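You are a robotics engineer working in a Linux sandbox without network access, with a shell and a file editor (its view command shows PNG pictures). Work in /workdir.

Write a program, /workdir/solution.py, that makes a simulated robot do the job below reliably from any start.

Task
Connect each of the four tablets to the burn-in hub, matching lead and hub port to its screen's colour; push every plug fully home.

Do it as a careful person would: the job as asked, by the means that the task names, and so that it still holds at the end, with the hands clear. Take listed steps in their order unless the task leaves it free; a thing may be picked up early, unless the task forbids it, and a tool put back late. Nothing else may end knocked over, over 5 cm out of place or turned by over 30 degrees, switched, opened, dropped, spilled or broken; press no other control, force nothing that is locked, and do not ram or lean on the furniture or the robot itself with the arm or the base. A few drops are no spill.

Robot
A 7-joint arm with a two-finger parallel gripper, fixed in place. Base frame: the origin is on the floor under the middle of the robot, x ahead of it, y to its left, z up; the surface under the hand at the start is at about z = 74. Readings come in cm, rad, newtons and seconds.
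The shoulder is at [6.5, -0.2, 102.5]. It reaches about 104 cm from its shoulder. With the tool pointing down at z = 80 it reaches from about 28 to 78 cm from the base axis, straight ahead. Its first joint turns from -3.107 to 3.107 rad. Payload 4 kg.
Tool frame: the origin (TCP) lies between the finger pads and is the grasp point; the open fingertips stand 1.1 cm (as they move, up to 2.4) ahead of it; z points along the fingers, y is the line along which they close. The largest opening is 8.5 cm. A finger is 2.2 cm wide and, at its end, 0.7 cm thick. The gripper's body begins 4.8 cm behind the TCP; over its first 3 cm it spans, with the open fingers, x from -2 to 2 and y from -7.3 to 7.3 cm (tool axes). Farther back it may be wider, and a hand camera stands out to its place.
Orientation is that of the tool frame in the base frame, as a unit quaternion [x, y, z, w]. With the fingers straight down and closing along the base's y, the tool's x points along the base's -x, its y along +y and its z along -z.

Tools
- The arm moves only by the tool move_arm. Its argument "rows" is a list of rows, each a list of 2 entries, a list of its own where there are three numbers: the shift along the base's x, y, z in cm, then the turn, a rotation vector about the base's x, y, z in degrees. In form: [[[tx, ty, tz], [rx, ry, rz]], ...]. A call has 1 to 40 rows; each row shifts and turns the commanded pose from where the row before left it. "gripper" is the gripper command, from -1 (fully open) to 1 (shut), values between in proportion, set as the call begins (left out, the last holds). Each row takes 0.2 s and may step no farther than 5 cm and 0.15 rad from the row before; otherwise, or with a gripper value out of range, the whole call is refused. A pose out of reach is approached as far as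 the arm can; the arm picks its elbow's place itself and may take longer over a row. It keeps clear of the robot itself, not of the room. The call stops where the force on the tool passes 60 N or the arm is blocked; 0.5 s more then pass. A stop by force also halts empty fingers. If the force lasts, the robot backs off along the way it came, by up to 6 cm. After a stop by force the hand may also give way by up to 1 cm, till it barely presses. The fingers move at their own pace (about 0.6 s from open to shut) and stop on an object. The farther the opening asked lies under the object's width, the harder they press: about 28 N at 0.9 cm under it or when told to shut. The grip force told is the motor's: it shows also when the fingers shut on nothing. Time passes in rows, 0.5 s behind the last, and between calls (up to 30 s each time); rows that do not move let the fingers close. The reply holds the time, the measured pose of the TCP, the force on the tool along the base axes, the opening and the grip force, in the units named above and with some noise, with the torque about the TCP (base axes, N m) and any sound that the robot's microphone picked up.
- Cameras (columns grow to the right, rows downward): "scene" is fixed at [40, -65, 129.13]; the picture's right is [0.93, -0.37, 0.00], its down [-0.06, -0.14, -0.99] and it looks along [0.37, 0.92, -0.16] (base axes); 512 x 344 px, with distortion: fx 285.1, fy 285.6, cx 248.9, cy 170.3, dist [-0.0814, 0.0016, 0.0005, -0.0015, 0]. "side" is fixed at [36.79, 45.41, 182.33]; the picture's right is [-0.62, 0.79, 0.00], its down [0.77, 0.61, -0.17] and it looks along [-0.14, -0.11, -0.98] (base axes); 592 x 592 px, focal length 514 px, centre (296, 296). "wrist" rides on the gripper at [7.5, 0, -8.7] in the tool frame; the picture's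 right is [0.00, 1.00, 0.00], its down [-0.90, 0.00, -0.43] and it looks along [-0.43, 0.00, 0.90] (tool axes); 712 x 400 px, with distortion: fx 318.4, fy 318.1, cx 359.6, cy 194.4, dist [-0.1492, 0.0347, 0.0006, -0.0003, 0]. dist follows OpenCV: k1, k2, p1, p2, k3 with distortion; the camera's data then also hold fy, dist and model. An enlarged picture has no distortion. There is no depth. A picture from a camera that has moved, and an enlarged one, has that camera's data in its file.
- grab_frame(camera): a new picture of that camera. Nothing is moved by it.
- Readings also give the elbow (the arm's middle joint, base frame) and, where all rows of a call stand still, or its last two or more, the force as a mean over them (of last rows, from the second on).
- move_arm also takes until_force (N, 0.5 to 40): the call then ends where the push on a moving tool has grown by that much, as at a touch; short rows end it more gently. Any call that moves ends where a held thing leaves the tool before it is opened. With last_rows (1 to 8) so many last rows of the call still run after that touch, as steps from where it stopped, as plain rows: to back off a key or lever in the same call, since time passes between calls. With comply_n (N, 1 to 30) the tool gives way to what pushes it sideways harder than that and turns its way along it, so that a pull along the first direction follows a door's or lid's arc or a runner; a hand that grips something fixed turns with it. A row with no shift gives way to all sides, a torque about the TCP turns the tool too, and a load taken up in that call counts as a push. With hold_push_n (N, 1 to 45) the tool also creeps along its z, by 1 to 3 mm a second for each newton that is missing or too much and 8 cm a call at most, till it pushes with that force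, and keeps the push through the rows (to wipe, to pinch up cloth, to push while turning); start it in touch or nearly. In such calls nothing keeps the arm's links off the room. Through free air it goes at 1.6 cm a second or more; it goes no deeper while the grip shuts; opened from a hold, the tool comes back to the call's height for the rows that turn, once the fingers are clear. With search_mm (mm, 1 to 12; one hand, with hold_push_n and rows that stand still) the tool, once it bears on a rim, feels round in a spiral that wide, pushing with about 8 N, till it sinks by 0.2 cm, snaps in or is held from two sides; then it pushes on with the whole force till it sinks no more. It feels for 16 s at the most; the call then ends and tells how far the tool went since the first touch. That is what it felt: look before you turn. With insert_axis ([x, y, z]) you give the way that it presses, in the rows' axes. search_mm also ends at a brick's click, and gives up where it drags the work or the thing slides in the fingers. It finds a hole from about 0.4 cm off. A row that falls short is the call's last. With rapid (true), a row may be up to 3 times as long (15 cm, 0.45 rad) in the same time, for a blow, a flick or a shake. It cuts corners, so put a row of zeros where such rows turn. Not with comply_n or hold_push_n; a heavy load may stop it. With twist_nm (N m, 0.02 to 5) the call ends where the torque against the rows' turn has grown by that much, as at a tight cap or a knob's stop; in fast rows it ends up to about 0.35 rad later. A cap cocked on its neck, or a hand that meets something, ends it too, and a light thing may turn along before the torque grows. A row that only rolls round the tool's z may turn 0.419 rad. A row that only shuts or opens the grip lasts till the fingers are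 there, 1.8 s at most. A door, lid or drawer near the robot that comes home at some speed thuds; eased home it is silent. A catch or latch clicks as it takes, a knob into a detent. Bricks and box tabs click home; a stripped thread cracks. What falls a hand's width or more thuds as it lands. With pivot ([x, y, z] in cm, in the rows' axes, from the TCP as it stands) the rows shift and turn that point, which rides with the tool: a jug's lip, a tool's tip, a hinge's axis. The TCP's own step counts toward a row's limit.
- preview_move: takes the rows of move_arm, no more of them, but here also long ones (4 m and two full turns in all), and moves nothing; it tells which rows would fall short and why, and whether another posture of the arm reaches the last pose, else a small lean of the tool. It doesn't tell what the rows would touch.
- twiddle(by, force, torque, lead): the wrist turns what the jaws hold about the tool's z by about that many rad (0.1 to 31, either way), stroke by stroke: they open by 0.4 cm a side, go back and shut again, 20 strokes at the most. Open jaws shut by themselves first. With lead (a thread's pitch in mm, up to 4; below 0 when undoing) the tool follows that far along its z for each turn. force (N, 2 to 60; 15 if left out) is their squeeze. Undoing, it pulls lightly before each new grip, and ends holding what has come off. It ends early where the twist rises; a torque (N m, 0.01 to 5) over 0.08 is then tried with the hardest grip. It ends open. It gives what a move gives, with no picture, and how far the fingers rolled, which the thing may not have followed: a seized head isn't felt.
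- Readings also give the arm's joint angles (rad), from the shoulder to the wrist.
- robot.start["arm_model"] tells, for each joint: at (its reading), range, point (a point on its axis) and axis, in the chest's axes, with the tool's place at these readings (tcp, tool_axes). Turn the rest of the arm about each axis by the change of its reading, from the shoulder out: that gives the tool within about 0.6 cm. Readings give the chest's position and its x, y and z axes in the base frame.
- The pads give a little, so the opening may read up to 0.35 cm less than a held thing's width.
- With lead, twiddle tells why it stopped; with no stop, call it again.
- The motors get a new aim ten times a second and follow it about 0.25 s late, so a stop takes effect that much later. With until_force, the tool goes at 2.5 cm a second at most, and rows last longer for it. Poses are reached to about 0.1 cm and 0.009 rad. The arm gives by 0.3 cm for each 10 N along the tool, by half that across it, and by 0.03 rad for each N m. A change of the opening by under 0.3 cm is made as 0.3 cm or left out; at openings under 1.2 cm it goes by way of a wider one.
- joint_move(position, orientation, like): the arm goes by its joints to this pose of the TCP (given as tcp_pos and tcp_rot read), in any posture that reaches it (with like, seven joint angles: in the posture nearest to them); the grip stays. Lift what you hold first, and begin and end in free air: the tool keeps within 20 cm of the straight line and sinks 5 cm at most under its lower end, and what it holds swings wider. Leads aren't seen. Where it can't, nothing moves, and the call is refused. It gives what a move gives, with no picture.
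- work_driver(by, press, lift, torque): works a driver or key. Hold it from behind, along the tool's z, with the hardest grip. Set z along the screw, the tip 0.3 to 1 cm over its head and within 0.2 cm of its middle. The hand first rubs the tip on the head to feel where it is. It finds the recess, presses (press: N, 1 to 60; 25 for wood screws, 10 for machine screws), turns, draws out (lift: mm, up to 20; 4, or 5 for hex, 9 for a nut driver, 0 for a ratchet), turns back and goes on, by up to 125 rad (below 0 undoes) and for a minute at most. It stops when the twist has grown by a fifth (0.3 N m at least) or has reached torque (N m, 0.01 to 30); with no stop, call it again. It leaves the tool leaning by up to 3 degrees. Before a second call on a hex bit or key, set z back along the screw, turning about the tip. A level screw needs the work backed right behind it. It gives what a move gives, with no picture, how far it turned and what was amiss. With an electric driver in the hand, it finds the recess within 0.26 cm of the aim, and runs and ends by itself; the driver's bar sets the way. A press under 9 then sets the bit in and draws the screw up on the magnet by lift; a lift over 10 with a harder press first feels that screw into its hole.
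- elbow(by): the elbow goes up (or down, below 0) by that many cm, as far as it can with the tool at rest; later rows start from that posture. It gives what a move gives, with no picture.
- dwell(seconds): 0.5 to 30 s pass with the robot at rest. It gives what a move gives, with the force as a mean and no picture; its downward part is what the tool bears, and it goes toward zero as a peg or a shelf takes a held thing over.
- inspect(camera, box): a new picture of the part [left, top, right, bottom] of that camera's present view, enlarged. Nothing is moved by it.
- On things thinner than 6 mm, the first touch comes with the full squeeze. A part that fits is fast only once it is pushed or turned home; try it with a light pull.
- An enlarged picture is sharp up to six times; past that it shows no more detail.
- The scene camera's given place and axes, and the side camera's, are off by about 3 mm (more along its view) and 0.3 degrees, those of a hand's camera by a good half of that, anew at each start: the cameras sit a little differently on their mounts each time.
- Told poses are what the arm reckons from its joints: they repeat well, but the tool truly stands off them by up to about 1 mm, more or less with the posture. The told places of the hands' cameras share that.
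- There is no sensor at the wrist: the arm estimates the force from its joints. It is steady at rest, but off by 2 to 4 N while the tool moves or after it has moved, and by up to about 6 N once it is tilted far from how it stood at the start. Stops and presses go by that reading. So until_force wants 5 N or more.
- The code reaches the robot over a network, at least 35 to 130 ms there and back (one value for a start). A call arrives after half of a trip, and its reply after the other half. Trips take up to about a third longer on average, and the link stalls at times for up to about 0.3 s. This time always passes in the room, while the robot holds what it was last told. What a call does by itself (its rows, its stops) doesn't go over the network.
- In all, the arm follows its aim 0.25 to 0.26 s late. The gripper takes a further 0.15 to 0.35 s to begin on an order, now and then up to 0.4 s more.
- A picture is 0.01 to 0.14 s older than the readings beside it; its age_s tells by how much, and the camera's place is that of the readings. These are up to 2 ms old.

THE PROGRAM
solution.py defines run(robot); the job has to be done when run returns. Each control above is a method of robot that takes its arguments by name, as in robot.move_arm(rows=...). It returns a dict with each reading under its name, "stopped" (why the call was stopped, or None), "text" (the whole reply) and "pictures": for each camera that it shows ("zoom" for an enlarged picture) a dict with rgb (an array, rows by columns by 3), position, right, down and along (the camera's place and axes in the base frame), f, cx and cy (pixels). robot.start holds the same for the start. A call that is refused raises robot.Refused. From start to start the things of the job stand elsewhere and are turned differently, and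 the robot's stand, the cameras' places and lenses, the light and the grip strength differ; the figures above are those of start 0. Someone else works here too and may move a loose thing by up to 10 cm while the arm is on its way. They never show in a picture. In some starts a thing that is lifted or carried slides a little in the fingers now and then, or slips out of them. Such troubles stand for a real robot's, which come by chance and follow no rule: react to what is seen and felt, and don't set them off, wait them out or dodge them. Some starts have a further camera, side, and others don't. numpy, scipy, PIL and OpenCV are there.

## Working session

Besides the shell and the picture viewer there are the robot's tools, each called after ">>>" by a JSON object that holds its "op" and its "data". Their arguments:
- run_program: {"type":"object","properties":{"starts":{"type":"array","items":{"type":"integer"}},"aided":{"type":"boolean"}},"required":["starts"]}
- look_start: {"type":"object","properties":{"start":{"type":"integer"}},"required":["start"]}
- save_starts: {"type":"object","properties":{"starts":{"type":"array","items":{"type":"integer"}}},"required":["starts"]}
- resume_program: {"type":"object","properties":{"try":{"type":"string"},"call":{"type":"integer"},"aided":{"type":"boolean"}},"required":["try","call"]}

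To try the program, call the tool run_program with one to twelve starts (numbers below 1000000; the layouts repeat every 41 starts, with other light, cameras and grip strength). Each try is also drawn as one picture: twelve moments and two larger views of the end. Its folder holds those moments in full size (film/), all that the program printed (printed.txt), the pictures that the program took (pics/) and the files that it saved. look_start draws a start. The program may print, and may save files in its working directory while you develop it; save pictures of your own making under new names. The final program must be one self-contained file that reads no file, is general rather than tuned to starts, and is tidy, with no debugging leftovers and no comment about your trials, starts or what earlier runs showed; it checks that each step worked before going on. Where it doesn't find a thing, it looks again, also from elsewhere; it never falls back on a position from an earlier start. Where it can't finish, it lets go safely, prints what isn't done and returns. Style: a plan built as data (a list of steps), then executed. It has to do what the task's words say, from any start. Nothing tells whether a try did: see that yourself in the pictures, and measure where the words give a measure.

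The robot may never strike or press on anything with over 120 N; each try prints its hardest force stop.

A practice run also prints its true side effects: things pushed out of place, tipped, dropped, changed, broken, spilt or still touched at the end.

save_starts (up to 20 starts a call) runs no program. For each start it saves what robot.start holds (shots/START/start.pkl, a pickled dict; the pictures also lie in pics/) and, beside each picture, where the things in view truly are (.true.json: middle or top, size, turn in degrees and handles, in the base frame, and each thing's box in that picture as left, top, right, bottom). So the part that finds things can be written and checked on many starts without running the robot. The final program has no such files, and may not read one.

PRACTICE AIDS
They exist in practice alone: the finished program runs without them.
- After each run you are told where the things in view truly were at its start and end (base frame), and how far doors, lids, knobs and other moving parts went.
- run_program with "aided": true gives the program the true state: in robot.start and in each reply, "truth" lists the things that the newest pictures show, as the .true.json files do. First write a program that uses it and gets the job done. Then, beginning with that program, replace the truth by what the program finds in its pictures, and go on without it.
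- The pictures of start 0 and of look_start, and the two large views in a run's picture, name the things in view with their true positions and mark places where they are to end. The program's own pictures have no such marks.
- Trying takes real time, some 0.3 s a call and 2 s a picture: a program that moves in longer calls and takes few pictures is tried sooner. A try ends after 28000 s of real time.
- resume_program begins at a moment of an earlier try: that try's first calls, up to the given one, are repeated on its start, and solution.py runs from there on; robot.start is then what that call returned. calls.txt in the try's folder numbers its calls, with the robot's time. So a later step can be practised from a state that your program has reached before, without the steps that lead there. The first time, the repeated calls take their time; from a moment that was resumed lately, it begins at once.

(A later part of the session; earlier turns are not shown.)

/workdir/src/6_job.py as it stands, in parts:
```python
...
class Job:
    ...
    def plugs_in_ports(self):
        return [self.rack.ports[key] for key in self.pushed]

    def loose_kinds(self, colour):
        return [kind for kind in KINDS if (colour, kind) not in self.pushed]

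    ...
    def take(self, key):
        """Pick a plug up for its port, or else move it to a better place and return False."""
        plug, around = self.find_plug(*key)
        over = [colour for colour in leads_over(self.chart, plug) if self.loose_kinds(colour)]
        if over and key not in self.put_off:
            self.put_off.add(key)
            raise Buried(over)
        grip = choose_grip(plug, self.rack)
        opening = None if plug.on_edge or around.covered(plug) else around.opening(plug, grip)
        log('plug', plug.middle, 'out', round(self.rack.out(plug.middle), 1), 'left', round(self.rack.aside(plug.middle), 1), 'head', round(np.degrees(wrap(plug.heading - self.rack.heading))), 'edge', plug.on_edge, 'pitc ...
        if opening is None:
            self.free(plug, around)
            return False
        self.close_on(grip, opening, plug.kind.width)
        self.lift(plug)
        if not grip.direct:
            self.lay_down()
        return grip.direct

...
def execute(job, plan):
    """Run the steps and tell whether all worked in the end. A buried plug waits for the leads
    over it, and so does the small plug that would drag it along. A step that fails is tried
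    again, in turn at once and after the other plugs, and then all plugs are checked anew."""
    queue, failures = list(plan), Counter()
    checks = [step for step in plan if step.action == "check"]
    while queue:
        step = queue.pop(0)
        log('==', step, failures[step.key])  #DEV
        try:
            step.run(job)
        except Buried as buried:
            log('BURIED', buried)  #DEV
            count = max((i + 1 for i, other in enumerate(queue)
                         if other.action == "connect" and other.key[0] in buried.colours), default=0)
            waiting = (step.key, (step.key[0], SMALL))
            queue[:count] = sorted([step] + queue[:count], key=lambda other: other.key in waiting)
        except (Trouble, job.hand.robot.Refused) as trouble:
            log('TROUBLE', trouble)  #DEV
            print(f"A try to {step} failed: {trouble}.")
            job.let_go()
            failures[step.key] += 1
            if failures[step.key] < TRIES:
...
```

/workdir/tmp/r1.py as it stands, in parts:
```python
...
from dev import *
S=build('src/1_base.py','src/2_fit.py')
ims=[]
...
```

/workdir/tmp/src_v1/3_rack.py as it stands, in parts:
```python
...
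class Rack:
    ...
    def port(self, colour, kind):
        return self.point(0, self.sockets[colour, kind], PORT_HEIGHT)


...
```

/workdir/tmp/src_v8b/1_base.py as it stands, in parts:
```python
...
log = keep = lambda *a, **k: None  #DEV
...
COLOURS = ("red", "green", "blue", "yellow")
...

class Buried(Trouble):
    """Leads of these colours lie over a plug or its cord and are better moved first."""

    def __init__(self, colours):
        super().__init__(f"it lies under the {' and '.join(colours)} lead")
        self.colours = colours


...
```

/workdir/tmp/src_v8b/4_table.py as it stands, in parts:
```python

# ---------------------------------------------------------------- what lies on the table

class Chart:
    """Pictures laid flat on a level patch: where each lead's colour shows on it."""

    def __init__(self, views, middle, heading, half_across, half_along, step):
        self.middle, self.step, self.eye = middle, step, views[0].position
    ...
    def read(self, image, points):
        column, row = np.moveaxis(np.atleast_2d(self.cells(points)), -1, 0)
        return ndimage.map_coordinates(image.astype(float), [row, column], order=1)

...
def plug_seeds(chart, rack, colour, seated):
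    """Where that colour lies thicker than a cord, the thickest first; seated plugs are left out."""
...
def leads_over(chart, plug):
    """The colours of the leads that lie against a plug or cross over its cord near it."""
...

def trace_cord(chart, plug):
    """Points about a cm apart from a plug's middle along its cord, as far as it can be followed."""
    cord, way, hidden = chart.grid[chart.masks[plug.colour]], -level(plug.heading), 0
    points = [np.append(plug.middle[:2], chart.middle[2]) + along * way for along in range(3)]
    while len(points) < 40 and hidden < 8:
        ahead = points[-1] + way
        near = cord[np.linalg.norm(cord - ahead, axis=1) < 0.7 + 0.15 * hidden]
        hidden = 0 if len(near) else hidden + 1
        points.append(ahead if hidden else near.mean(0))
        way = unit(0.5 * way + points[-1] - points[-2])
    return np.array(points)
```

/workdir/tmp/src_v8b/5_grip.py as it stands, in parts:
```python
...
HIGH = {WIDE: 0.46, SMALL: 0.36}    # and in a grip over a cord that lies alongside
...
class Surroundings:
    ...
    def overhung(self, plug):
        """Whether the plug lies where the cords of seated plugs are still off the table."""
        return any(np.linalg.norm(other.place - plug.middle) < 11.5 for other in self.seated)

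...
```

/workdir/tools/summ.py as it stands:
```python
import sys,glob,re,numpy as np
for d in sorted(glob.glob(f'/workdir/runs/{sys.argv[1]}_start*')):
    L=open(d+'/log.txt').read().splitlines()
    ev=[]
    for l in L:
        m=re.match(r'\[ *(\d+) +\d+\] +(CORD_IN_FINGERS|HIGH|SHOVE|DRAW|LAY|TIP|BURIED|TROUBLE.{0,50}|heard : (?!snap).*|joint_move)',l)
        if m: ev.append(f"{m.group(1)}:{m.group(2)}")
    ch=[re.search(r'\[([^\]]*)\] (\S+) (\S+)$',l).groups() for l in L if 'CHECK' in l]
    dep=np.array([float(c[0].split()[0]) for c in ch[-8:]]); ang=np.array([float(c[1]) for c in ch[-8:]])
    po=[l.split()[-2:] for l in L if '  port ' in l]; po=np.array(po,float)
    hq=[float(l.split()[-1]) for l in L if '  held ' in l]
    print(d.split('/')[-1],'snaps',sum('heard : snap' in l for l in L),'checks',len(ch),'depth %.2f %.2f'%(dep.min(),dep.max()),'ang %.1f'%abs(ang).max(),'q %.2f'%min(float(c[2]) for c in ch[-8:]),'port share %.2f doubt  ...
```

>>> {"op": "run_program", "data": {"starts": [342,338,330,311,301,383,424,412]}}

```text
start 342: the program ran to its end; ended at 553 s after 465 calls; force stops 0; side effects: none; picture: runs/039_start342/film.png
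truly, at the start (base frame, cm): red lead middle [26.0, 36.9, 74.3]; wide red plug middle [40.5, 42.9, 74.4], turned -38.0 degrees; small red plug middle [28.2, 52.5, 74.4], turned -38.0 degrees; green lead middle [3.8, 52.5, 74.2]; wide green plug middle [19.5, 53.4, 74.4], turned -57.0 degrees; small green plug middle [11.0, 66.4, 74.4], turned -57.0 degrees; blue lead middle [49.4, 16.4, 74.2]; wide blue plug middle [57.8, 29.7, 74.4], turned -62.0 degrees; small blue plug middle [65.1, 16.0, 74.4], turned -62.0 degrees; yellow lead middle [33.3, 35.0, 74.2]; wide yellow plug middle [37.2, 50.3, 74.4], turned -44.0 degrees; small yellow plug middle [48.4, 39.4, 74.4], turned -44.0 degrees
truly, at the end (base frame, cm): red lead middle [20.3, 56.1, 75.2]; wide red plug middle [36.9, 56.0, 77.1], turned -46.0 degrees; small red plug middle [17.1, 75.8, 77.1], turned -45.0 degrees; green lead middle [23.7, 51.4, 75.3]; wide green plug middle [41.9, 50.8, 77.1], turned -46.0 degrees; small green plug middle [28.4, 64.5, 77.1], turned -45.0 degrees; blue lead middle [39.6, 35.6, 75.5]; wide blue plug middle [39.4, 53.4, 77.1], turned -45.0 degrees; small blue plug middle [53.2, 39.8, 77.1], turned -45.0 degrees; yellow lead middle [44.5, 31.3, 75.1]; wide yellow plug middle [44.4, 48.3, 77.1], turned -47.0 degrees; small yellow plug middle [64.4, 28.5, 77.0], turned -46.0 degrees; burn-in hub middle [45.5, 56.9, 77.1], turned -46.0 degrees
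A try to connect the wide red plug failed: the arm fell short of its aim (stopped in row 19: the force on the tool changed by as much as was asked; the commanded pose now lies on the row's line, as far along as the tool got).
All eight plugs are home.

start 338: the program ran to its end; ended at 554 s after 490 calls; force stops 0; side effects: none; picture: runs/039_start338/film.png
truly, at the start (base frame, cm): red lead middle [34.6, 36.0, 74.3]; wide red plug middle [45.8, 47.0, 74.4], turned -17.0 degrees; small red plug middle [30.8, 51.3, 74.4], turned -16.0 degrees; green lead middle [11.7, 48.5, 74.1]; wide green plug middle [26.9, 52.8, 74.4], turned -44.0 degrees; small green plug middle [15.8, 63.7, 74.4], turned -44.0 degrees; blue lead middle [47.1, 26.0, 74.3]; wide blue plug middle [46.7, 41.6, 74.4], turned -27.0 degrees; small blue plug middle [60.5, 34.4, 74.4], turned -27.0 degrees; yellow lead middle [38.6, 32.2, 74.2]; wide yellow plug middle [39.1, 48.1, 74.4], turned -32.0 degrees; small yellow plug middle [52.3, 39.7, 74.4], turned -32.0 degrees
truly, at the end (base frame, cm): red lead middle [21.7, 60.8, 75.3]; wide red plug middle [40.5, 59.5, 77.1], turned -46.0 degrees; small red plug middle [20.6, 79.4, 77.1], turned -45.0 degrees; green lead middle [29.6, 51.5, 75.2]; wide green plug middle [45.6, 54.4, 77.1], turned -45.0 degrees; small green plug middle [32.0, 68.0, 77.1], turned -45.0 degrees; blue lead middle [41.0, 40.2, 75.2]; wide blue plug middle [43.0, 57.0, 77.1], turned -45.0 degrees; small blue plug middle [56.7, 43.3, 77.1], turned -45.0 degrees; yellow lead middle [49.2, 33.6, 75.3]; wide yellow plug middle [48.1, 51.8, 77.1], turned -44.0 degrees; small yellow plug middle [68.0, 32.0, 77.1], turned -45.0 degrees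; burn-in hub middle [49.2, 60.5, 77.1], turned -45.0 degrees
A try to connect the wide green plug failed: it slipped out of the fingers.
All eight plugs are home.

start 330: the program ran to its end; ended at 675 s after 566 calls; force stops 0; side effects: none; picture: runs/039_start330/film.png
truly, at the start (base frame, cm): red lead middle [34.2, 6.8, 74.2]; wide red plug middle [49.8, 4.9, 74.4], turned -68.0 degrees; small red plug middle [43.7, 19.3, 74.4], turned -67.0 degrees; green lead middle [32.9, 34.3, 74.2]; wide green plug middle [45.7, 25.1, 74.4], turned -96.0 degrees; small green plug middle [47.3, 40.6, 74.4], turned -96.0 degrees; blue lead middle [35.2, -15.8, 74.3]; wide blue plug middle [50.4, -11.5, 74.4], turned -104.0 degrees; small blue plug middle [46.7, -26.6, 74.4], turned -104.0 degrees; yellow lead middle [34.0, -3.3, 74.4]; wide yellow plug middle [49.0, 0.2, 74.5], turned -104.0 degrees; small yellow plug middle [45.2, -14.5, 74.4], turned -106.0 degrees; burn-in hub middle [62.5, 3.0, 77.1], turned -90.0 degrees; blue screen tablet middle [68.3, -14.5, 77.1], turned -90.0 degrees
truly, at the end (base frame, cm): red lead middle [45.9, 18.4, 75.1]; wide red plug middle [55.7, 8.4, 77.1], turned -89.0 degrees; small red plug middle [55.7, 36.5, 77.1], turned -89.0 degrees; green lead middle [42.3, 11.0, 75.3]; wide green plug middle [55.7, 1.2, 77.1], turned -90.0 degrees; small green plug middle [55.7, 20.5, 77.1], turned -90.0 degrees; blue lead middle [42.4, -5.4, 75.1]; wide blue plug middle [55.7, 4.8, 77.1], turned -89.0 degrees; small blue plug middle [55.7, -14.5, 77.1], turned -90.0 degrees; yellow lead middle [47.9, -10.6, 76.0]; wide yellow plug middle [55.7, -2.4, 77.1], turned -92.0 degrees; small yellow plug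 middle [55.7, -30.5, 77.1], turned -91.0 degrees; burn-in hub middle [62.6, 3.0, 77.1], turned -90.0 degrees
A try to connect the wide red plug failed: the plug could not be laid clear for a grip.
All eight plugs are home.

start 311: the program ran to its end; ended at 437 s after 385 calls; force stops 0; side effects: none; picture: runs/039_start311/film.png
truly, at the start (base frame, cm): red lead middle [23.1, 49.2, 74.2]; wide red plug middle [38.4, 53.1, 74.4], turned -46.0 degrees; small red plug middle [27.5, 64.3, 74.4], turned -46.0 degrees; green lead middle [9.5, 57.7, 74.3]; wide green plug middle [24.8, 53.8, 74.5], turned -74.0 degrees; small green plug middle [20.6, 68.9, 74.4], turned -75.0 degrees; blue lead middle [40.8, 27.7, 74.2]; wide blue plug middle [49.7, 41.0, 74.4], turned -60.0 degrees; small blue plug middle [56.4, 26.8, 74.4], turned -63.0 degrees; yellow lead middle [40.2, 33.5, 74.3]; wide yellow plug middle [42.7, 49.1, 74.4], turned -39.0 degrees; small yellow plug middle [54.8, 39.3, 74.4], turned -40.0 degrees
truly, at the end (base frame, cm): red lead middle [22.0, 60.5, 75.3]; wide red plug middle [40.5, 59.5, 77.1], turned -45.0 degrees; small red plug middle [20.6, 79.3, 77.1], turned -43.0 degrees; green lead middle [28.9, 52.3, 75.3]; wide green plug middle [45.6, 54.4, 77.1], turned -45.0 degrees; small green plug middle [31.9, 68.1, 77.1], turned -45.0 degrees; blue lead middle [43.3, 38.7, 75.3]; wide blue plug middle [43.0, 56.9, 77.1], turned -44.0 degrees; small blue plug middle [56.7, 43.3, 77.1], turned -45.0 degrees; yellow lead middle [48.2, 35.3, 75.2]; wide yellow plug middle [48.1, 51.9, 77.1], turned -45.0 degrees; small yellow plug middle [68.0, 32.0, 77.1], turned -46.0 degrees; burn-in hub middle [49.2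, 60.5, 77.1], turned -45.0 degrees
All eight plugs are home.

start 301: the program ran to its end; ended at 486 s after 423 calls; force stops 0; side effects: none; picture: runs/039_start301/film.png
truly, at the start (base frame, cm): red lead middle [26.0, 36.9, 74.3]; wide red plug middle [40.6, 42.9, 74.4], turned -38.0 degrees; small red plug middle [28.3, 52.5, 74.4], turned -38.0 degrees; green lead middle [3.8, 52.5, 74.2]; wide green plug middle [19.5, 53.4, 74.4], turned -57.0 degrees; small green plug middle [11.0, 66.4, 74.4], turned -57.0 degrees; blue lead middle [49.4, 16.4, 74.2]; wide blue plug middle [57.8, 29.7, 74.4], turned -62.0 degrees; small blue plug middle [65.1, 15.9, 74.4], turned -62.0 degrees; yellow lead middle [33.3, 35.0, 74.2]; wide yellow plug middle [37.2, 50.2, 74.4], turned -44.0 degrees; small yellow plug middle [48.4, 39.4, 74.4], turned -44.0 degrees; burn-in hub middle [45.6, 56.9, 77.1], turned -45.0 degrees; blue screen tablet middle [62.1, 48.6, 77.1], turned -45.0 degrees
truly, at the end (base frame, cm): red lead middle [20.4, 56.0, 75.2]; wide red plug middle [36.9, 56.0, 77.1], turned -45.0 degrees; small red plug middle [17.1, 75.8, 77.1], turned -44.0 degrees; green lead middle [23.8, 51.3, 75.3]; wide green plug middle [42.0, 50.9, 77.1], turned -46.0 degrees; small green plug middle [28.4, 64.5, 77.1], turned -45.0 degrees; blue lead middle [39.8, 35.4, 75.4]; wide blue plug middle [39.4, 53.4, 77.1], turned -45.0 degrees; small blue plug middle [53.2, 39.7, 77.1], turned -44.0 degrees; yellow lead middle [44.3, 32.1, 75.2]; wide yellow plug middle [44.5, 48.2, 77.1], turned -46.0 degrees; small yellow plug middle [64.5, 28.4, 77.0], turned -45.0 degrees; burn-in hub middle [45.6, 56.9, 77.1], turned -45.0 degrees
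A try to connect the wide red plug failed: the arm fell short of its aim (stopped in row 19: the force on the tool changed by as much as was asked; the commanded pose now lies on the row's line, as far along as the tool got).
All eight plugs are home.

start 383: the program ran to its end; ended at 508 s after 423 calls; force stops 0; side effects: none; picture: runs/039_start383/film.png
truly, at the start (base frame, cm): red lead middle [26.0, 36.9, 74.3]; wide red plug middle [40.5, 42.9, 74.4], turned -38.0 degrees; small red plug middle [28.2, 52.5, 74.4], turned -38.0 degrees; green lead middle [3.8, 52.5, 74.2]; wide green plug middle [19.5, 53.4, 74.4], turned -57.0 degrees; small green plug middle [11.0, 66.4, 74.4], turned -57.0 degrees; blue lead middle [49.4, 16.4, 74.2]; wide blue plug middle [57.8, 29.7, 74.4], turned -62.0 degrees; small blue plug middle [65.1, 16.0, 74.4], turned -62.0 degrees; yellow lead middle [33.3, 35.0, 74.2]; wide yellow plug middle [37.2, 50.3, 74.4], turned -44.0 degrees; small yellow plug middle [48.4, 39.4, 74.4], turned -44.0 degrees; burn-in hub middle [45.6, 56.9, 77.1], turned -45.0 degrees; green screen tablet middle [37.3, 73.4, 77.1], turned -45.0 degrees
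truly, at the end (base frame, cm): red lead middle [20.4, 56.0, 75.2]; wide red plug middle [36.9, 56.0, 77.1], turned -45.0 degrees; small red plug middle [17.1, 75.8, 77.1], turned -44.0 degrees; green lead middle [23.7, 51.3, 75.3]; wide green plug middle [41.9, 50.9, 77.1], turned -46.0 degrees; small green plug middle [28.4, 64.5, 77.1], turned -45.0 degrees; blue lead middle [39.8, 35.5, 75.4]; wide blue plug middle [39.4, 53.4, 77.1], turned -45.0 degrees; small blue plug middle [53.2, 39.8, 77.1], turned -45.0 degrees; yellow lead middle [44.3, 32.0, 75.1]; wide yellow plug middle [44.4, 48.2, 77.1], turned -46.0 degrees; small yellow plug middle [64.4, 28.5, 77.1], turned -45.0 degrees; burn-in hub middle [45.5, 56.9, 77.1], turned -46.0 degrees
A try to connect the wide red plug failed: the arm fell short of its aim (stopped in row 19: the force on the tool changed by as much as was asked; the commanded pose now lies on the row's line, as far along as the tool got).
All eight plugs are home.

start 424: the program ran to its end; ended at 519 s after 448 calls; force stops 0; side effects: none; picture: runs/039_start424/film.png
truly, at the start (base frame, cm): red lead middle [26.0, 36.9, 74.3]; wide red plug middle [40.5, 42.9, 74.4], turned -38.0 degrees; small red plug middle [28.2, 52.5, 74.4], turned -38.0 degrees; green lead middle [3.8, 52.5, 74.2]; wide green plug middle [19.5, 53.4, 74.4], turned -57.0 degrees; small green plug middle [11.0, 66.4, 74.4], turned -57.0 degrees; blue lead middle [49.4, 16.4, 74.2]; wide blue plug middle [57.8, 29.7, 74.4], turned -62.0 degrees; small blue plug middle [65.1, 16.0, 74.4], turned -62.0 degrees; yellow lead middle [33.3, 35.0, 74.2]; wide yellow plug middle [37.2, 50.3, 74.4], turned -44.0 degrees;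 small yellow plug middle [48.4, 39.4, 74.4], turned -44.0 degrees
truly, at the end (base frame, cm): red lead middle [20.3, 56.0, 75.2]; wide red plug middle [36.9, 56.0, 77.1], turned -45.0 degrees; small red plug middle [17.1, 75.8, 77.1], turned -44.0 degrees; green lead middle [23.7, 51.3, 75.3]; wide green plug middle [41.9, 50.9, 77.1], turned -46.0 degrees; small green plug middle [28.4, 64.5, 77.1], turned -45.0 degrees; blue lead middle [39.5, 35.7, 75.5]; wide blue plug middle [39.4, 53.4, 77.1], turned -45.0 degrees; small blue plug middle [53.2, 39.8, 77.1], turned -45.0 degrees; yellow lead middle [44.6, 31.1, 75.1]; wide yellow plug middle [44.4, 48.2, 77.1], turned -45.0 degrees; small yellow plug middle [64.4, 28.5, 77.0], turned -45.0 degrees; burn-in hub middle [45.6, 56.9, 77.1], turned -45.0 degrees
A try to connect the wide red plug failed: the arm fell short of its aim (stopped in row 19: the force on the tool changed by as much as was asked; the commanded pose now lies on the row's line, as far along as the tool got).
All eight plugs are home.

start 412: the program ran to its end; ended at 686 s after 587 calls; force stops 0; side effects: none; picture: runs/039_start412/film.png
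truly, at the start (base frame, cm): red lead middle [34.2, 6.8, 74.2]; wide red plug middle [49.8, 4.9, 74.4], turned -68.0 degrees; small red plug middle [43.7, 19.3, 74.4], turned -67.0 degrees; green lead middle [32.9, 34.3, 74.2]; wide green plug middle [45.7, 25.1, 74.4], turned -96.0 degrees; small green plug middle [47.3, 40.6, 74.4], turned -96.0 degrees; blue lead middle [35.2, -15.8, 74.3]; wide blue plug middle [50.4, -11.5, 74.4], turned -104.0 degrees; small blue plug middle [46.7, -26.6, 74.4], turned -104.0 degrees; yellow lead middle [34.0, -3.3, 74.4]; wide yellow plug middle [49.0, 0.2, 74.5], turned -104.0 degrees; small yellow plug middle [45.2, -14.5, 74.4], turned -106.0 degrees; burn-in hub middle [62.5, 3.0, 77.1], turned -90.0 degrees; green screen tablet middle [68.3, 20.5, 77.1], turned -90.0 degrees; red screen tablet middle [68.3, 36.5, 77.1], turned -90.0 degrees
truly, at the end (base frame, cm): red lead middle [43.5, 21.3, 75.2]; wide red plug middle [55.7, 8.4, 77.1], turned -90.0 degrees; small red plug middle [55.7, 36.5, 77.1], turned -89.0 degrees; green lead middle [43.4, 14.6, 75.4]; wide green plug middle [55.7, 1.2, 77.1], turned -90.0 degrees; small green plug middle [55.7, 20.5, 77.1], turned -90.0 degrees; blue lead middle [42.4, -6.1, 75.2]; wide blue plug middle [55.7, 4.8, 77.1], turned -90.0 degrees; small blue plug middle [55.7, -14.5, 77.1], turned -90.0 degrees; yellow lead middle [43.4, -15.9, 75.2]; wide yellow plug middle [55.7, -2.4, 77.1], turned -90.0 degrees; small yellow plug middle [55.7, -30.5, 77.1], turned -90.0 degrees; burn-in hub middle [62.6, 3.0, 77.1], turned -90.0 degrees
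A try to connect the wide red plug failed: the fingers did not close on the plug alone.
All eight plugs are home.
```

```bash
cd /workdir; python3 tools/summ.py 039; for s in 342 301 383 424; do grep -E "DRAW|CHECK yellow|plan" runs/039_start$s/log.txt | cut -c1-190; done
```

```text
039_start301 snaps 8 checks 17 depth -0.02 0.02 ang 1.4 q 0.89 port share 0.68 doubt 0.053 held n 8 q 1.00 88:BURIED 137:DRAW 146:TROUBLE the arm fell short of its aim (stopped in row 19:
039_start311 snaps 8 checks 16 depth -0.01 0.02 ang 1.6 q 0.87 port share 0.63 doubt 0.057 held n 8 q 0.90 315:HIGH 320:LAY
039_start330 snaps 8 checks 16 depth -0.01 0.03 ang 1.9 q 0.90 port share 0.75 doubt 0.055 held n 8 q 1.00 54:BURIED 141:BURIED 154:DRAW 174:DRAW 196:DRAW 214:SHOVE 230:DRAW 237:TROUBLE the plug could not be laid clear for a grip 330:BURIED 377:HIGH 382:LAY 436:HIGH 440:CORD_IN_FINGERS 457:DRAW
039_start338 snaps 8 checks 16 depth 0.00 0.02 ang 0.6 q 0.86 port share 0.73 doubt 0.053 held n 8 q 1.00 90:BURIED 104:LAY 232:BURIED 243:BURIED 291:DRAW 345:HIGH 350:TROUBLE it slipped out of the fingers 365:DRAW 420:HIGH 425:LAY
039_start342 snaps 8 checks 17 depth -0.02 0.03 ang 1.8 q 0.88 port share 0.67 doubt 0.052 held n 8 q 1.00 92:BURIED 141:DRAW 150:TROUBLE the arm fell short of its aim (stopped in row 19: 165:DRAW 333:HIGH 338:LAY
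039_start383 snaps 8 checks 17 depth -0.04 0.01 ang 0.8 q 0.89 port share 0.67 doubt 0.057 held n 8 q 1.00 91:BURIED 141:DRAW 150:TROUBLE the arm fell short of its aim (stopped in row 19:
039_start412 snaps 8 checks 16 depth -0.01 0.01 ang 0.8 q 1.00 port share 0.62 doubt 0.061 held n 8 q 1.00 53:BURIED 142:BURIED 155:DRAW 175:DRAW 195:DRAW 215:SHOVE 230:HIGH 234:TROUBLE the fingers did not close on the plug alone 250:DRAW 270:DRAW 288:SHOVE 377:BURIED 423:HIGH 427:CORD_IN_FINGERS 441:DRAW
039_start424 snaps 8 checks 17 depth -0.01 0.02 ang 0.8 q 0.89 port share 0.78 doubt 0.055 held n 8 q 1.00 92:BURIED 142:DRAW 151:TROUBLE the arm fell short of its aim (stopped in row 19: 166:DRAW
[ 42    44] plan [('yellow', 'wide', 6), ('red', 'wide', 11), ('red', 'small', 13), ('yellow', 'small', 16), ('green', 'wide', 22), ('blue', 'wide', 29), ('green', 'small', 33), ('blue', 'sm
[ 81    87] CHECK yellow wide [ 0.022  0.029 -0.014] -0.1 0.95
[128   138] CHECK yellow small [ 0.026 -0.024  0.024] -0.26 0.96
[141   151] DRAW 14 from [-12.846   0.784   1.872] by [-2.323 17.768  0.25 ]
[165   188] DRAW 5 from [-3.99  -0.063  1.919] by [-8.288  5.645  0.25 ]
[418   507] CHECK yellow small [-0.11   0.053 -0.018] -9.11 1.0
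[443   534] CHECK yellow small [-0.009  0.016 -0.053] -0.31 1.0
[449   539] CHECK yellow wide [-0.024  0.021 -0.002] -1.81 1.0
[ 38    41] plan [('yellow', 'wide', 6), ('red', 'wide', 11), ('red', 'small', 13), ('yellow', 'small', 16), ('green', 'wide', 22), ('blue', 'wide', 28), ('green', 'small', 33), ('blue', 'sm
[ 77    83] CHECK yellow wide [ 0.023 -0.002  0.02 ] -0.24 0.9
[124   134] CHECK yellow small [ 0.014 -0.017 -0.024] 0.03 1.0
[137   146] DRAW 14 from [-12.845   0.796   1.848] by [-2.078 16.802  0.25 ]
[378   442] CHECK yellow small [-0.109  0.068 -0.032] -8.86 1.0
[401   467] CHECK yellow small [ 0.005 -0.015 -0.068] 0.1 1.0
[407   472] CHECK yellow wide [-0.022 -0.002  0.03 ] -0.16 1.0
[ 42    44] plan [('yellow', 'wide', 6), ('red', 'wide', 11), ('red', 'small', 13), ('yellow', 'small', 16), ('green', 'wide', 22), ('blue', 'wide', 28), ('green', 'small', 33), ('blue', 'sm
[ 80    88] CHECK yellow wide [0.022 0.017 0.014] -0.23 0.97
[128   141] CHECK yellow small [ 0.003 -0.013 -0.002] 0.0 1.0
[141   155] DRAW 14 from [-12.859   0.744   1.865] by [-2.454 16.756  0.25 ]
[380   464] CHECK yellow small [-0.109  0.056 -0.034] -8.87 1.0
[401   488] CHECK yellow small [-0.008  0.021 -0.054] -0.07 1.0
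[407   493] CHECK yellow wide [-0.039 -0.004  0.036] -0.08 1.0
[ 42    41] plan [('yellow', 'wide', 6), ('red', 'wide', 11), ('red', 'small', 14), ('yellow', 'small', 16), ('green', 'wide', 22), ('blue', 'wide', 28), ('green', 'small', 33), ('blue', 'sm
[ 81    84] CHECK yellow wide [ 0.016 -0.006  0.033] 0.08 1.0
[129   136] CHECK yellow small [0.013 0.001 0.001] -0.02 1.0
[142   148] DRAW 14 from [-12.696  -1.331   1.961] by [-5.646 16.889  0.25 ]
[166   185] DRAW 5 from [-4.007 -0.028  1.907] by [-9.325  5.786  0.25 ]
[402   475] CHECK yellow small [-0.106  0.065 -0.017] -8.65 1.0
[426   501] CHECK yellow small [-0.012 -0.002 -0.081] 0.08 1.0
[432   506] CHECK yellow wide [ 0.005 -0.012  0.021] 0.2 0.91
```

```bash
cd /workdir; python3 - <<'E'
import glob,re,collections
rows=collections.defaultdict(list)
for d in sorted(glob.glob('runs/02[4-9]_*')+glob.glob('runs/039_*')):
    try: L=open(d+'/log.txt').read().splitlines()
    except: continue
    st=int(d.split('start')[1]); last=None; step=None; ev=[]
    for l in L:
        if '==' in l: step=''.join(w[0] for w in l.split('== ')[1].split()[2:4])
        m=re.search(r"plug \[.*\] out (\S+) left (\S+)",l)
        if m: last=(round(float(m[1])),round(float(m[2])))
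        m=re.match(r'\[.{9}\] +(DRAW|HIGH|SHOVE)',l)
        if m: ev.append(f"{m[1][0]}:{step}{last}".replace(' ',''))
    rows[st%41].append((st,ev))
for k in sorted(rows):
    st,ev=rows[k][-1]
    if ev: print(k,st,' '.join(ev))
print(len(rows))
E
grep -E "==|BURIED|plan" runs/039_start412/log.txt | cut -c1-220 | head -24
```

```text
1 165 D:sr(10,6) H:wy(13,8)
2 412 D:wr(7,2) D:wr(7,2) D:wr(9,2) S:wr(12,1) H:wr(15,1) D:wr(15,0) D:wr(15,0) S:wr(18,0) H:sy(12,-18) D:sy(12,-18)
3 208 D:sb(3,-32) D:wg(18,24)
4 209 D:sg(10,29)
7 212 H:wb(19,-19) D:sb(15,-28) D:sg(4,36)
8 49 H:wy(12,8) D:wy(12,8) H:wb(18,-15) H:sb(13,-28) D:sb(13,-28)
10 338 D:sy(7,-17) H:wg(16,10) D:wg(15,11) H:sg(15,27)
11 216 D:wy(10,0) H:sb(16,-26) D:sb(16,-26)
14 424 D:wr(8,-7) D:wr(14,-14)
20 102 H:wg(18,18)
24 311 H:sb(13,-29)
29 111 H:wb(18,-15) D:sg(8,29)
30 194 D:wy(14,8) H:wb(18,-14)
33 197 D:wy(11,8) H:wg(17,13) H:sb(11,-30) D:sb(11,-29)
34 34 D:sb(15,-28) D:sb(18,-26) H:wg(18,14)
35 158 D:sr(4,15)
36 36 H:wb(10,-11) H:sb(11,-27)
37 37 H:wg(14,-4)
39 39 D:sr(8,5) H:wb(15,-27)
24
[  0     0] == locate 0
[ 42    44] plan [('red', 'wide', 8), ('yellow', 'wide', 9), ('blue', 'wide', 16), ('red', 'small', 21), ('yellow', 'small', 21), ('green', 'wide', 25), ('blue', 'small', 31), ('green', 'small', 39)]
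[ 42    44] == connect the wide red plug 0
[ 53    55] BURIED it lies under the yellow lead
[ 53    55] == connect the wide yellow plug 0
[ 92    94] == connect the wide blue plug 0
[132   140] == connect the small yellow plug 0
[142   148] BURIED it lies under the blue lead
[142   148] == connect the wide red plug 0
[236   271] == connect the wide red plug 1
[329   386] == connect the small red plug 0
[366   428] == connect the wide green plug 0
[377   437] BURIED it lies under the yellow lead
[377   437] == connect the small blue plug 0
[413   477] == connect the small yellow plug 0
[486   569] == connect the wide green plug 0
[526   620] == connect the small green plug 0
[562   663] == check the small yellow plug 0
[565   667] == check the small blue plug 0
[568   670] == check the wide yellow plug 0
[571   672] == check the wide green plug 0
[574   674] == check the wide blue plug 0
[577   676] == check the wide red plug 1
[580   678] == check the small green plug 0
```

```bash
cd /workdir; rm -rf tmp/src_v9; cp -r src tmp/src_v9; python3 - <<'E'
def sub(f,a,b):
    t=open(f).read(); assert t.count(a)==1,(f,a,t.count(a)); open(f,'w').write(t.replace(a,b))
sub('src/4_table.py','''def trace_cord(chart, plug):''','''def plugs_before(chart, rack, port, seated):
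    """The colours of the other loose plugs over which a cord would hang from that port."""
    def in_lane(seed):
        along, across, _ = (seed - port.place) @ port.axes
        return along > -OVERHANG - 1 and abs(across) < 2.6

    return [colour for colour in COLOURS
            if colour != port.colour and any(map(in_lane, plug_seeds(chart, rack, colour, seated)))]


def trace_cord(chart, plug):''')
sub('src/4_table.py','''what lies on the table

class Chart:''','''what lies on the table

OVERHANG = 11.5             # how far from its port a cord comes down to the table


class Chart:''')
sub('src/5_grip.py','plug.middle) < 11.5 for','plug.middle) < OVERHANG for')
sub('src/1_base.py','''class Buried(Trouble):
    """Leads of these colours lie over a plug or its cord and are better moved first."""

    def __init__(self, colours):
        super().__init__(f"it lies under the {' and '.join(colours)} lead")
''','''class InTheWay(Trouble):
    """Leads of these colours lie over a plug or before its port and are better moved first."""

    def __init__(self, colours):
        super().__init__(f"the {' and '.join(colours)} lead is in the way")
''')
sub('src/6_job.py','''        over = [colour for colour in leads_over(self.chart, plug) if self.loose_kinds(colour)]
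        if over and key not in self.put_off:
            self.put_off.add(key)
            raise Buried(over)
''','''        before = plugs_before(self.chart, self.rack, self.rack.ports[key], self.plugs_in_ports())
        in_way = [colour for colour in leads_over(self.chart, plug) + before if self.loose_kinds(colour)]
        log('way', in_way, 'lane', before)  #DEV
        if in_way and key not in self.put_off:
            self.put_off.add(key)
            raise InTheWay(in_way)
''')
sub('src/6_job.py','''        except Buried as buried:
            log('BURIED', buried)  #DEV
''','''        except InTheWay as leads:
            log('BURIED', leads)  #DEV
''')
sub('src/6_job.py','in buried.colours)','in leads.colours)')
sub('src/6_job.py','''A buried plug waits for the leads
    over it, and so does the small plug''','''A plug waits for the leads in
    its way, and so does the small plug''')
E
tools/make.sh dev
```

```text
1605 solution.py
```

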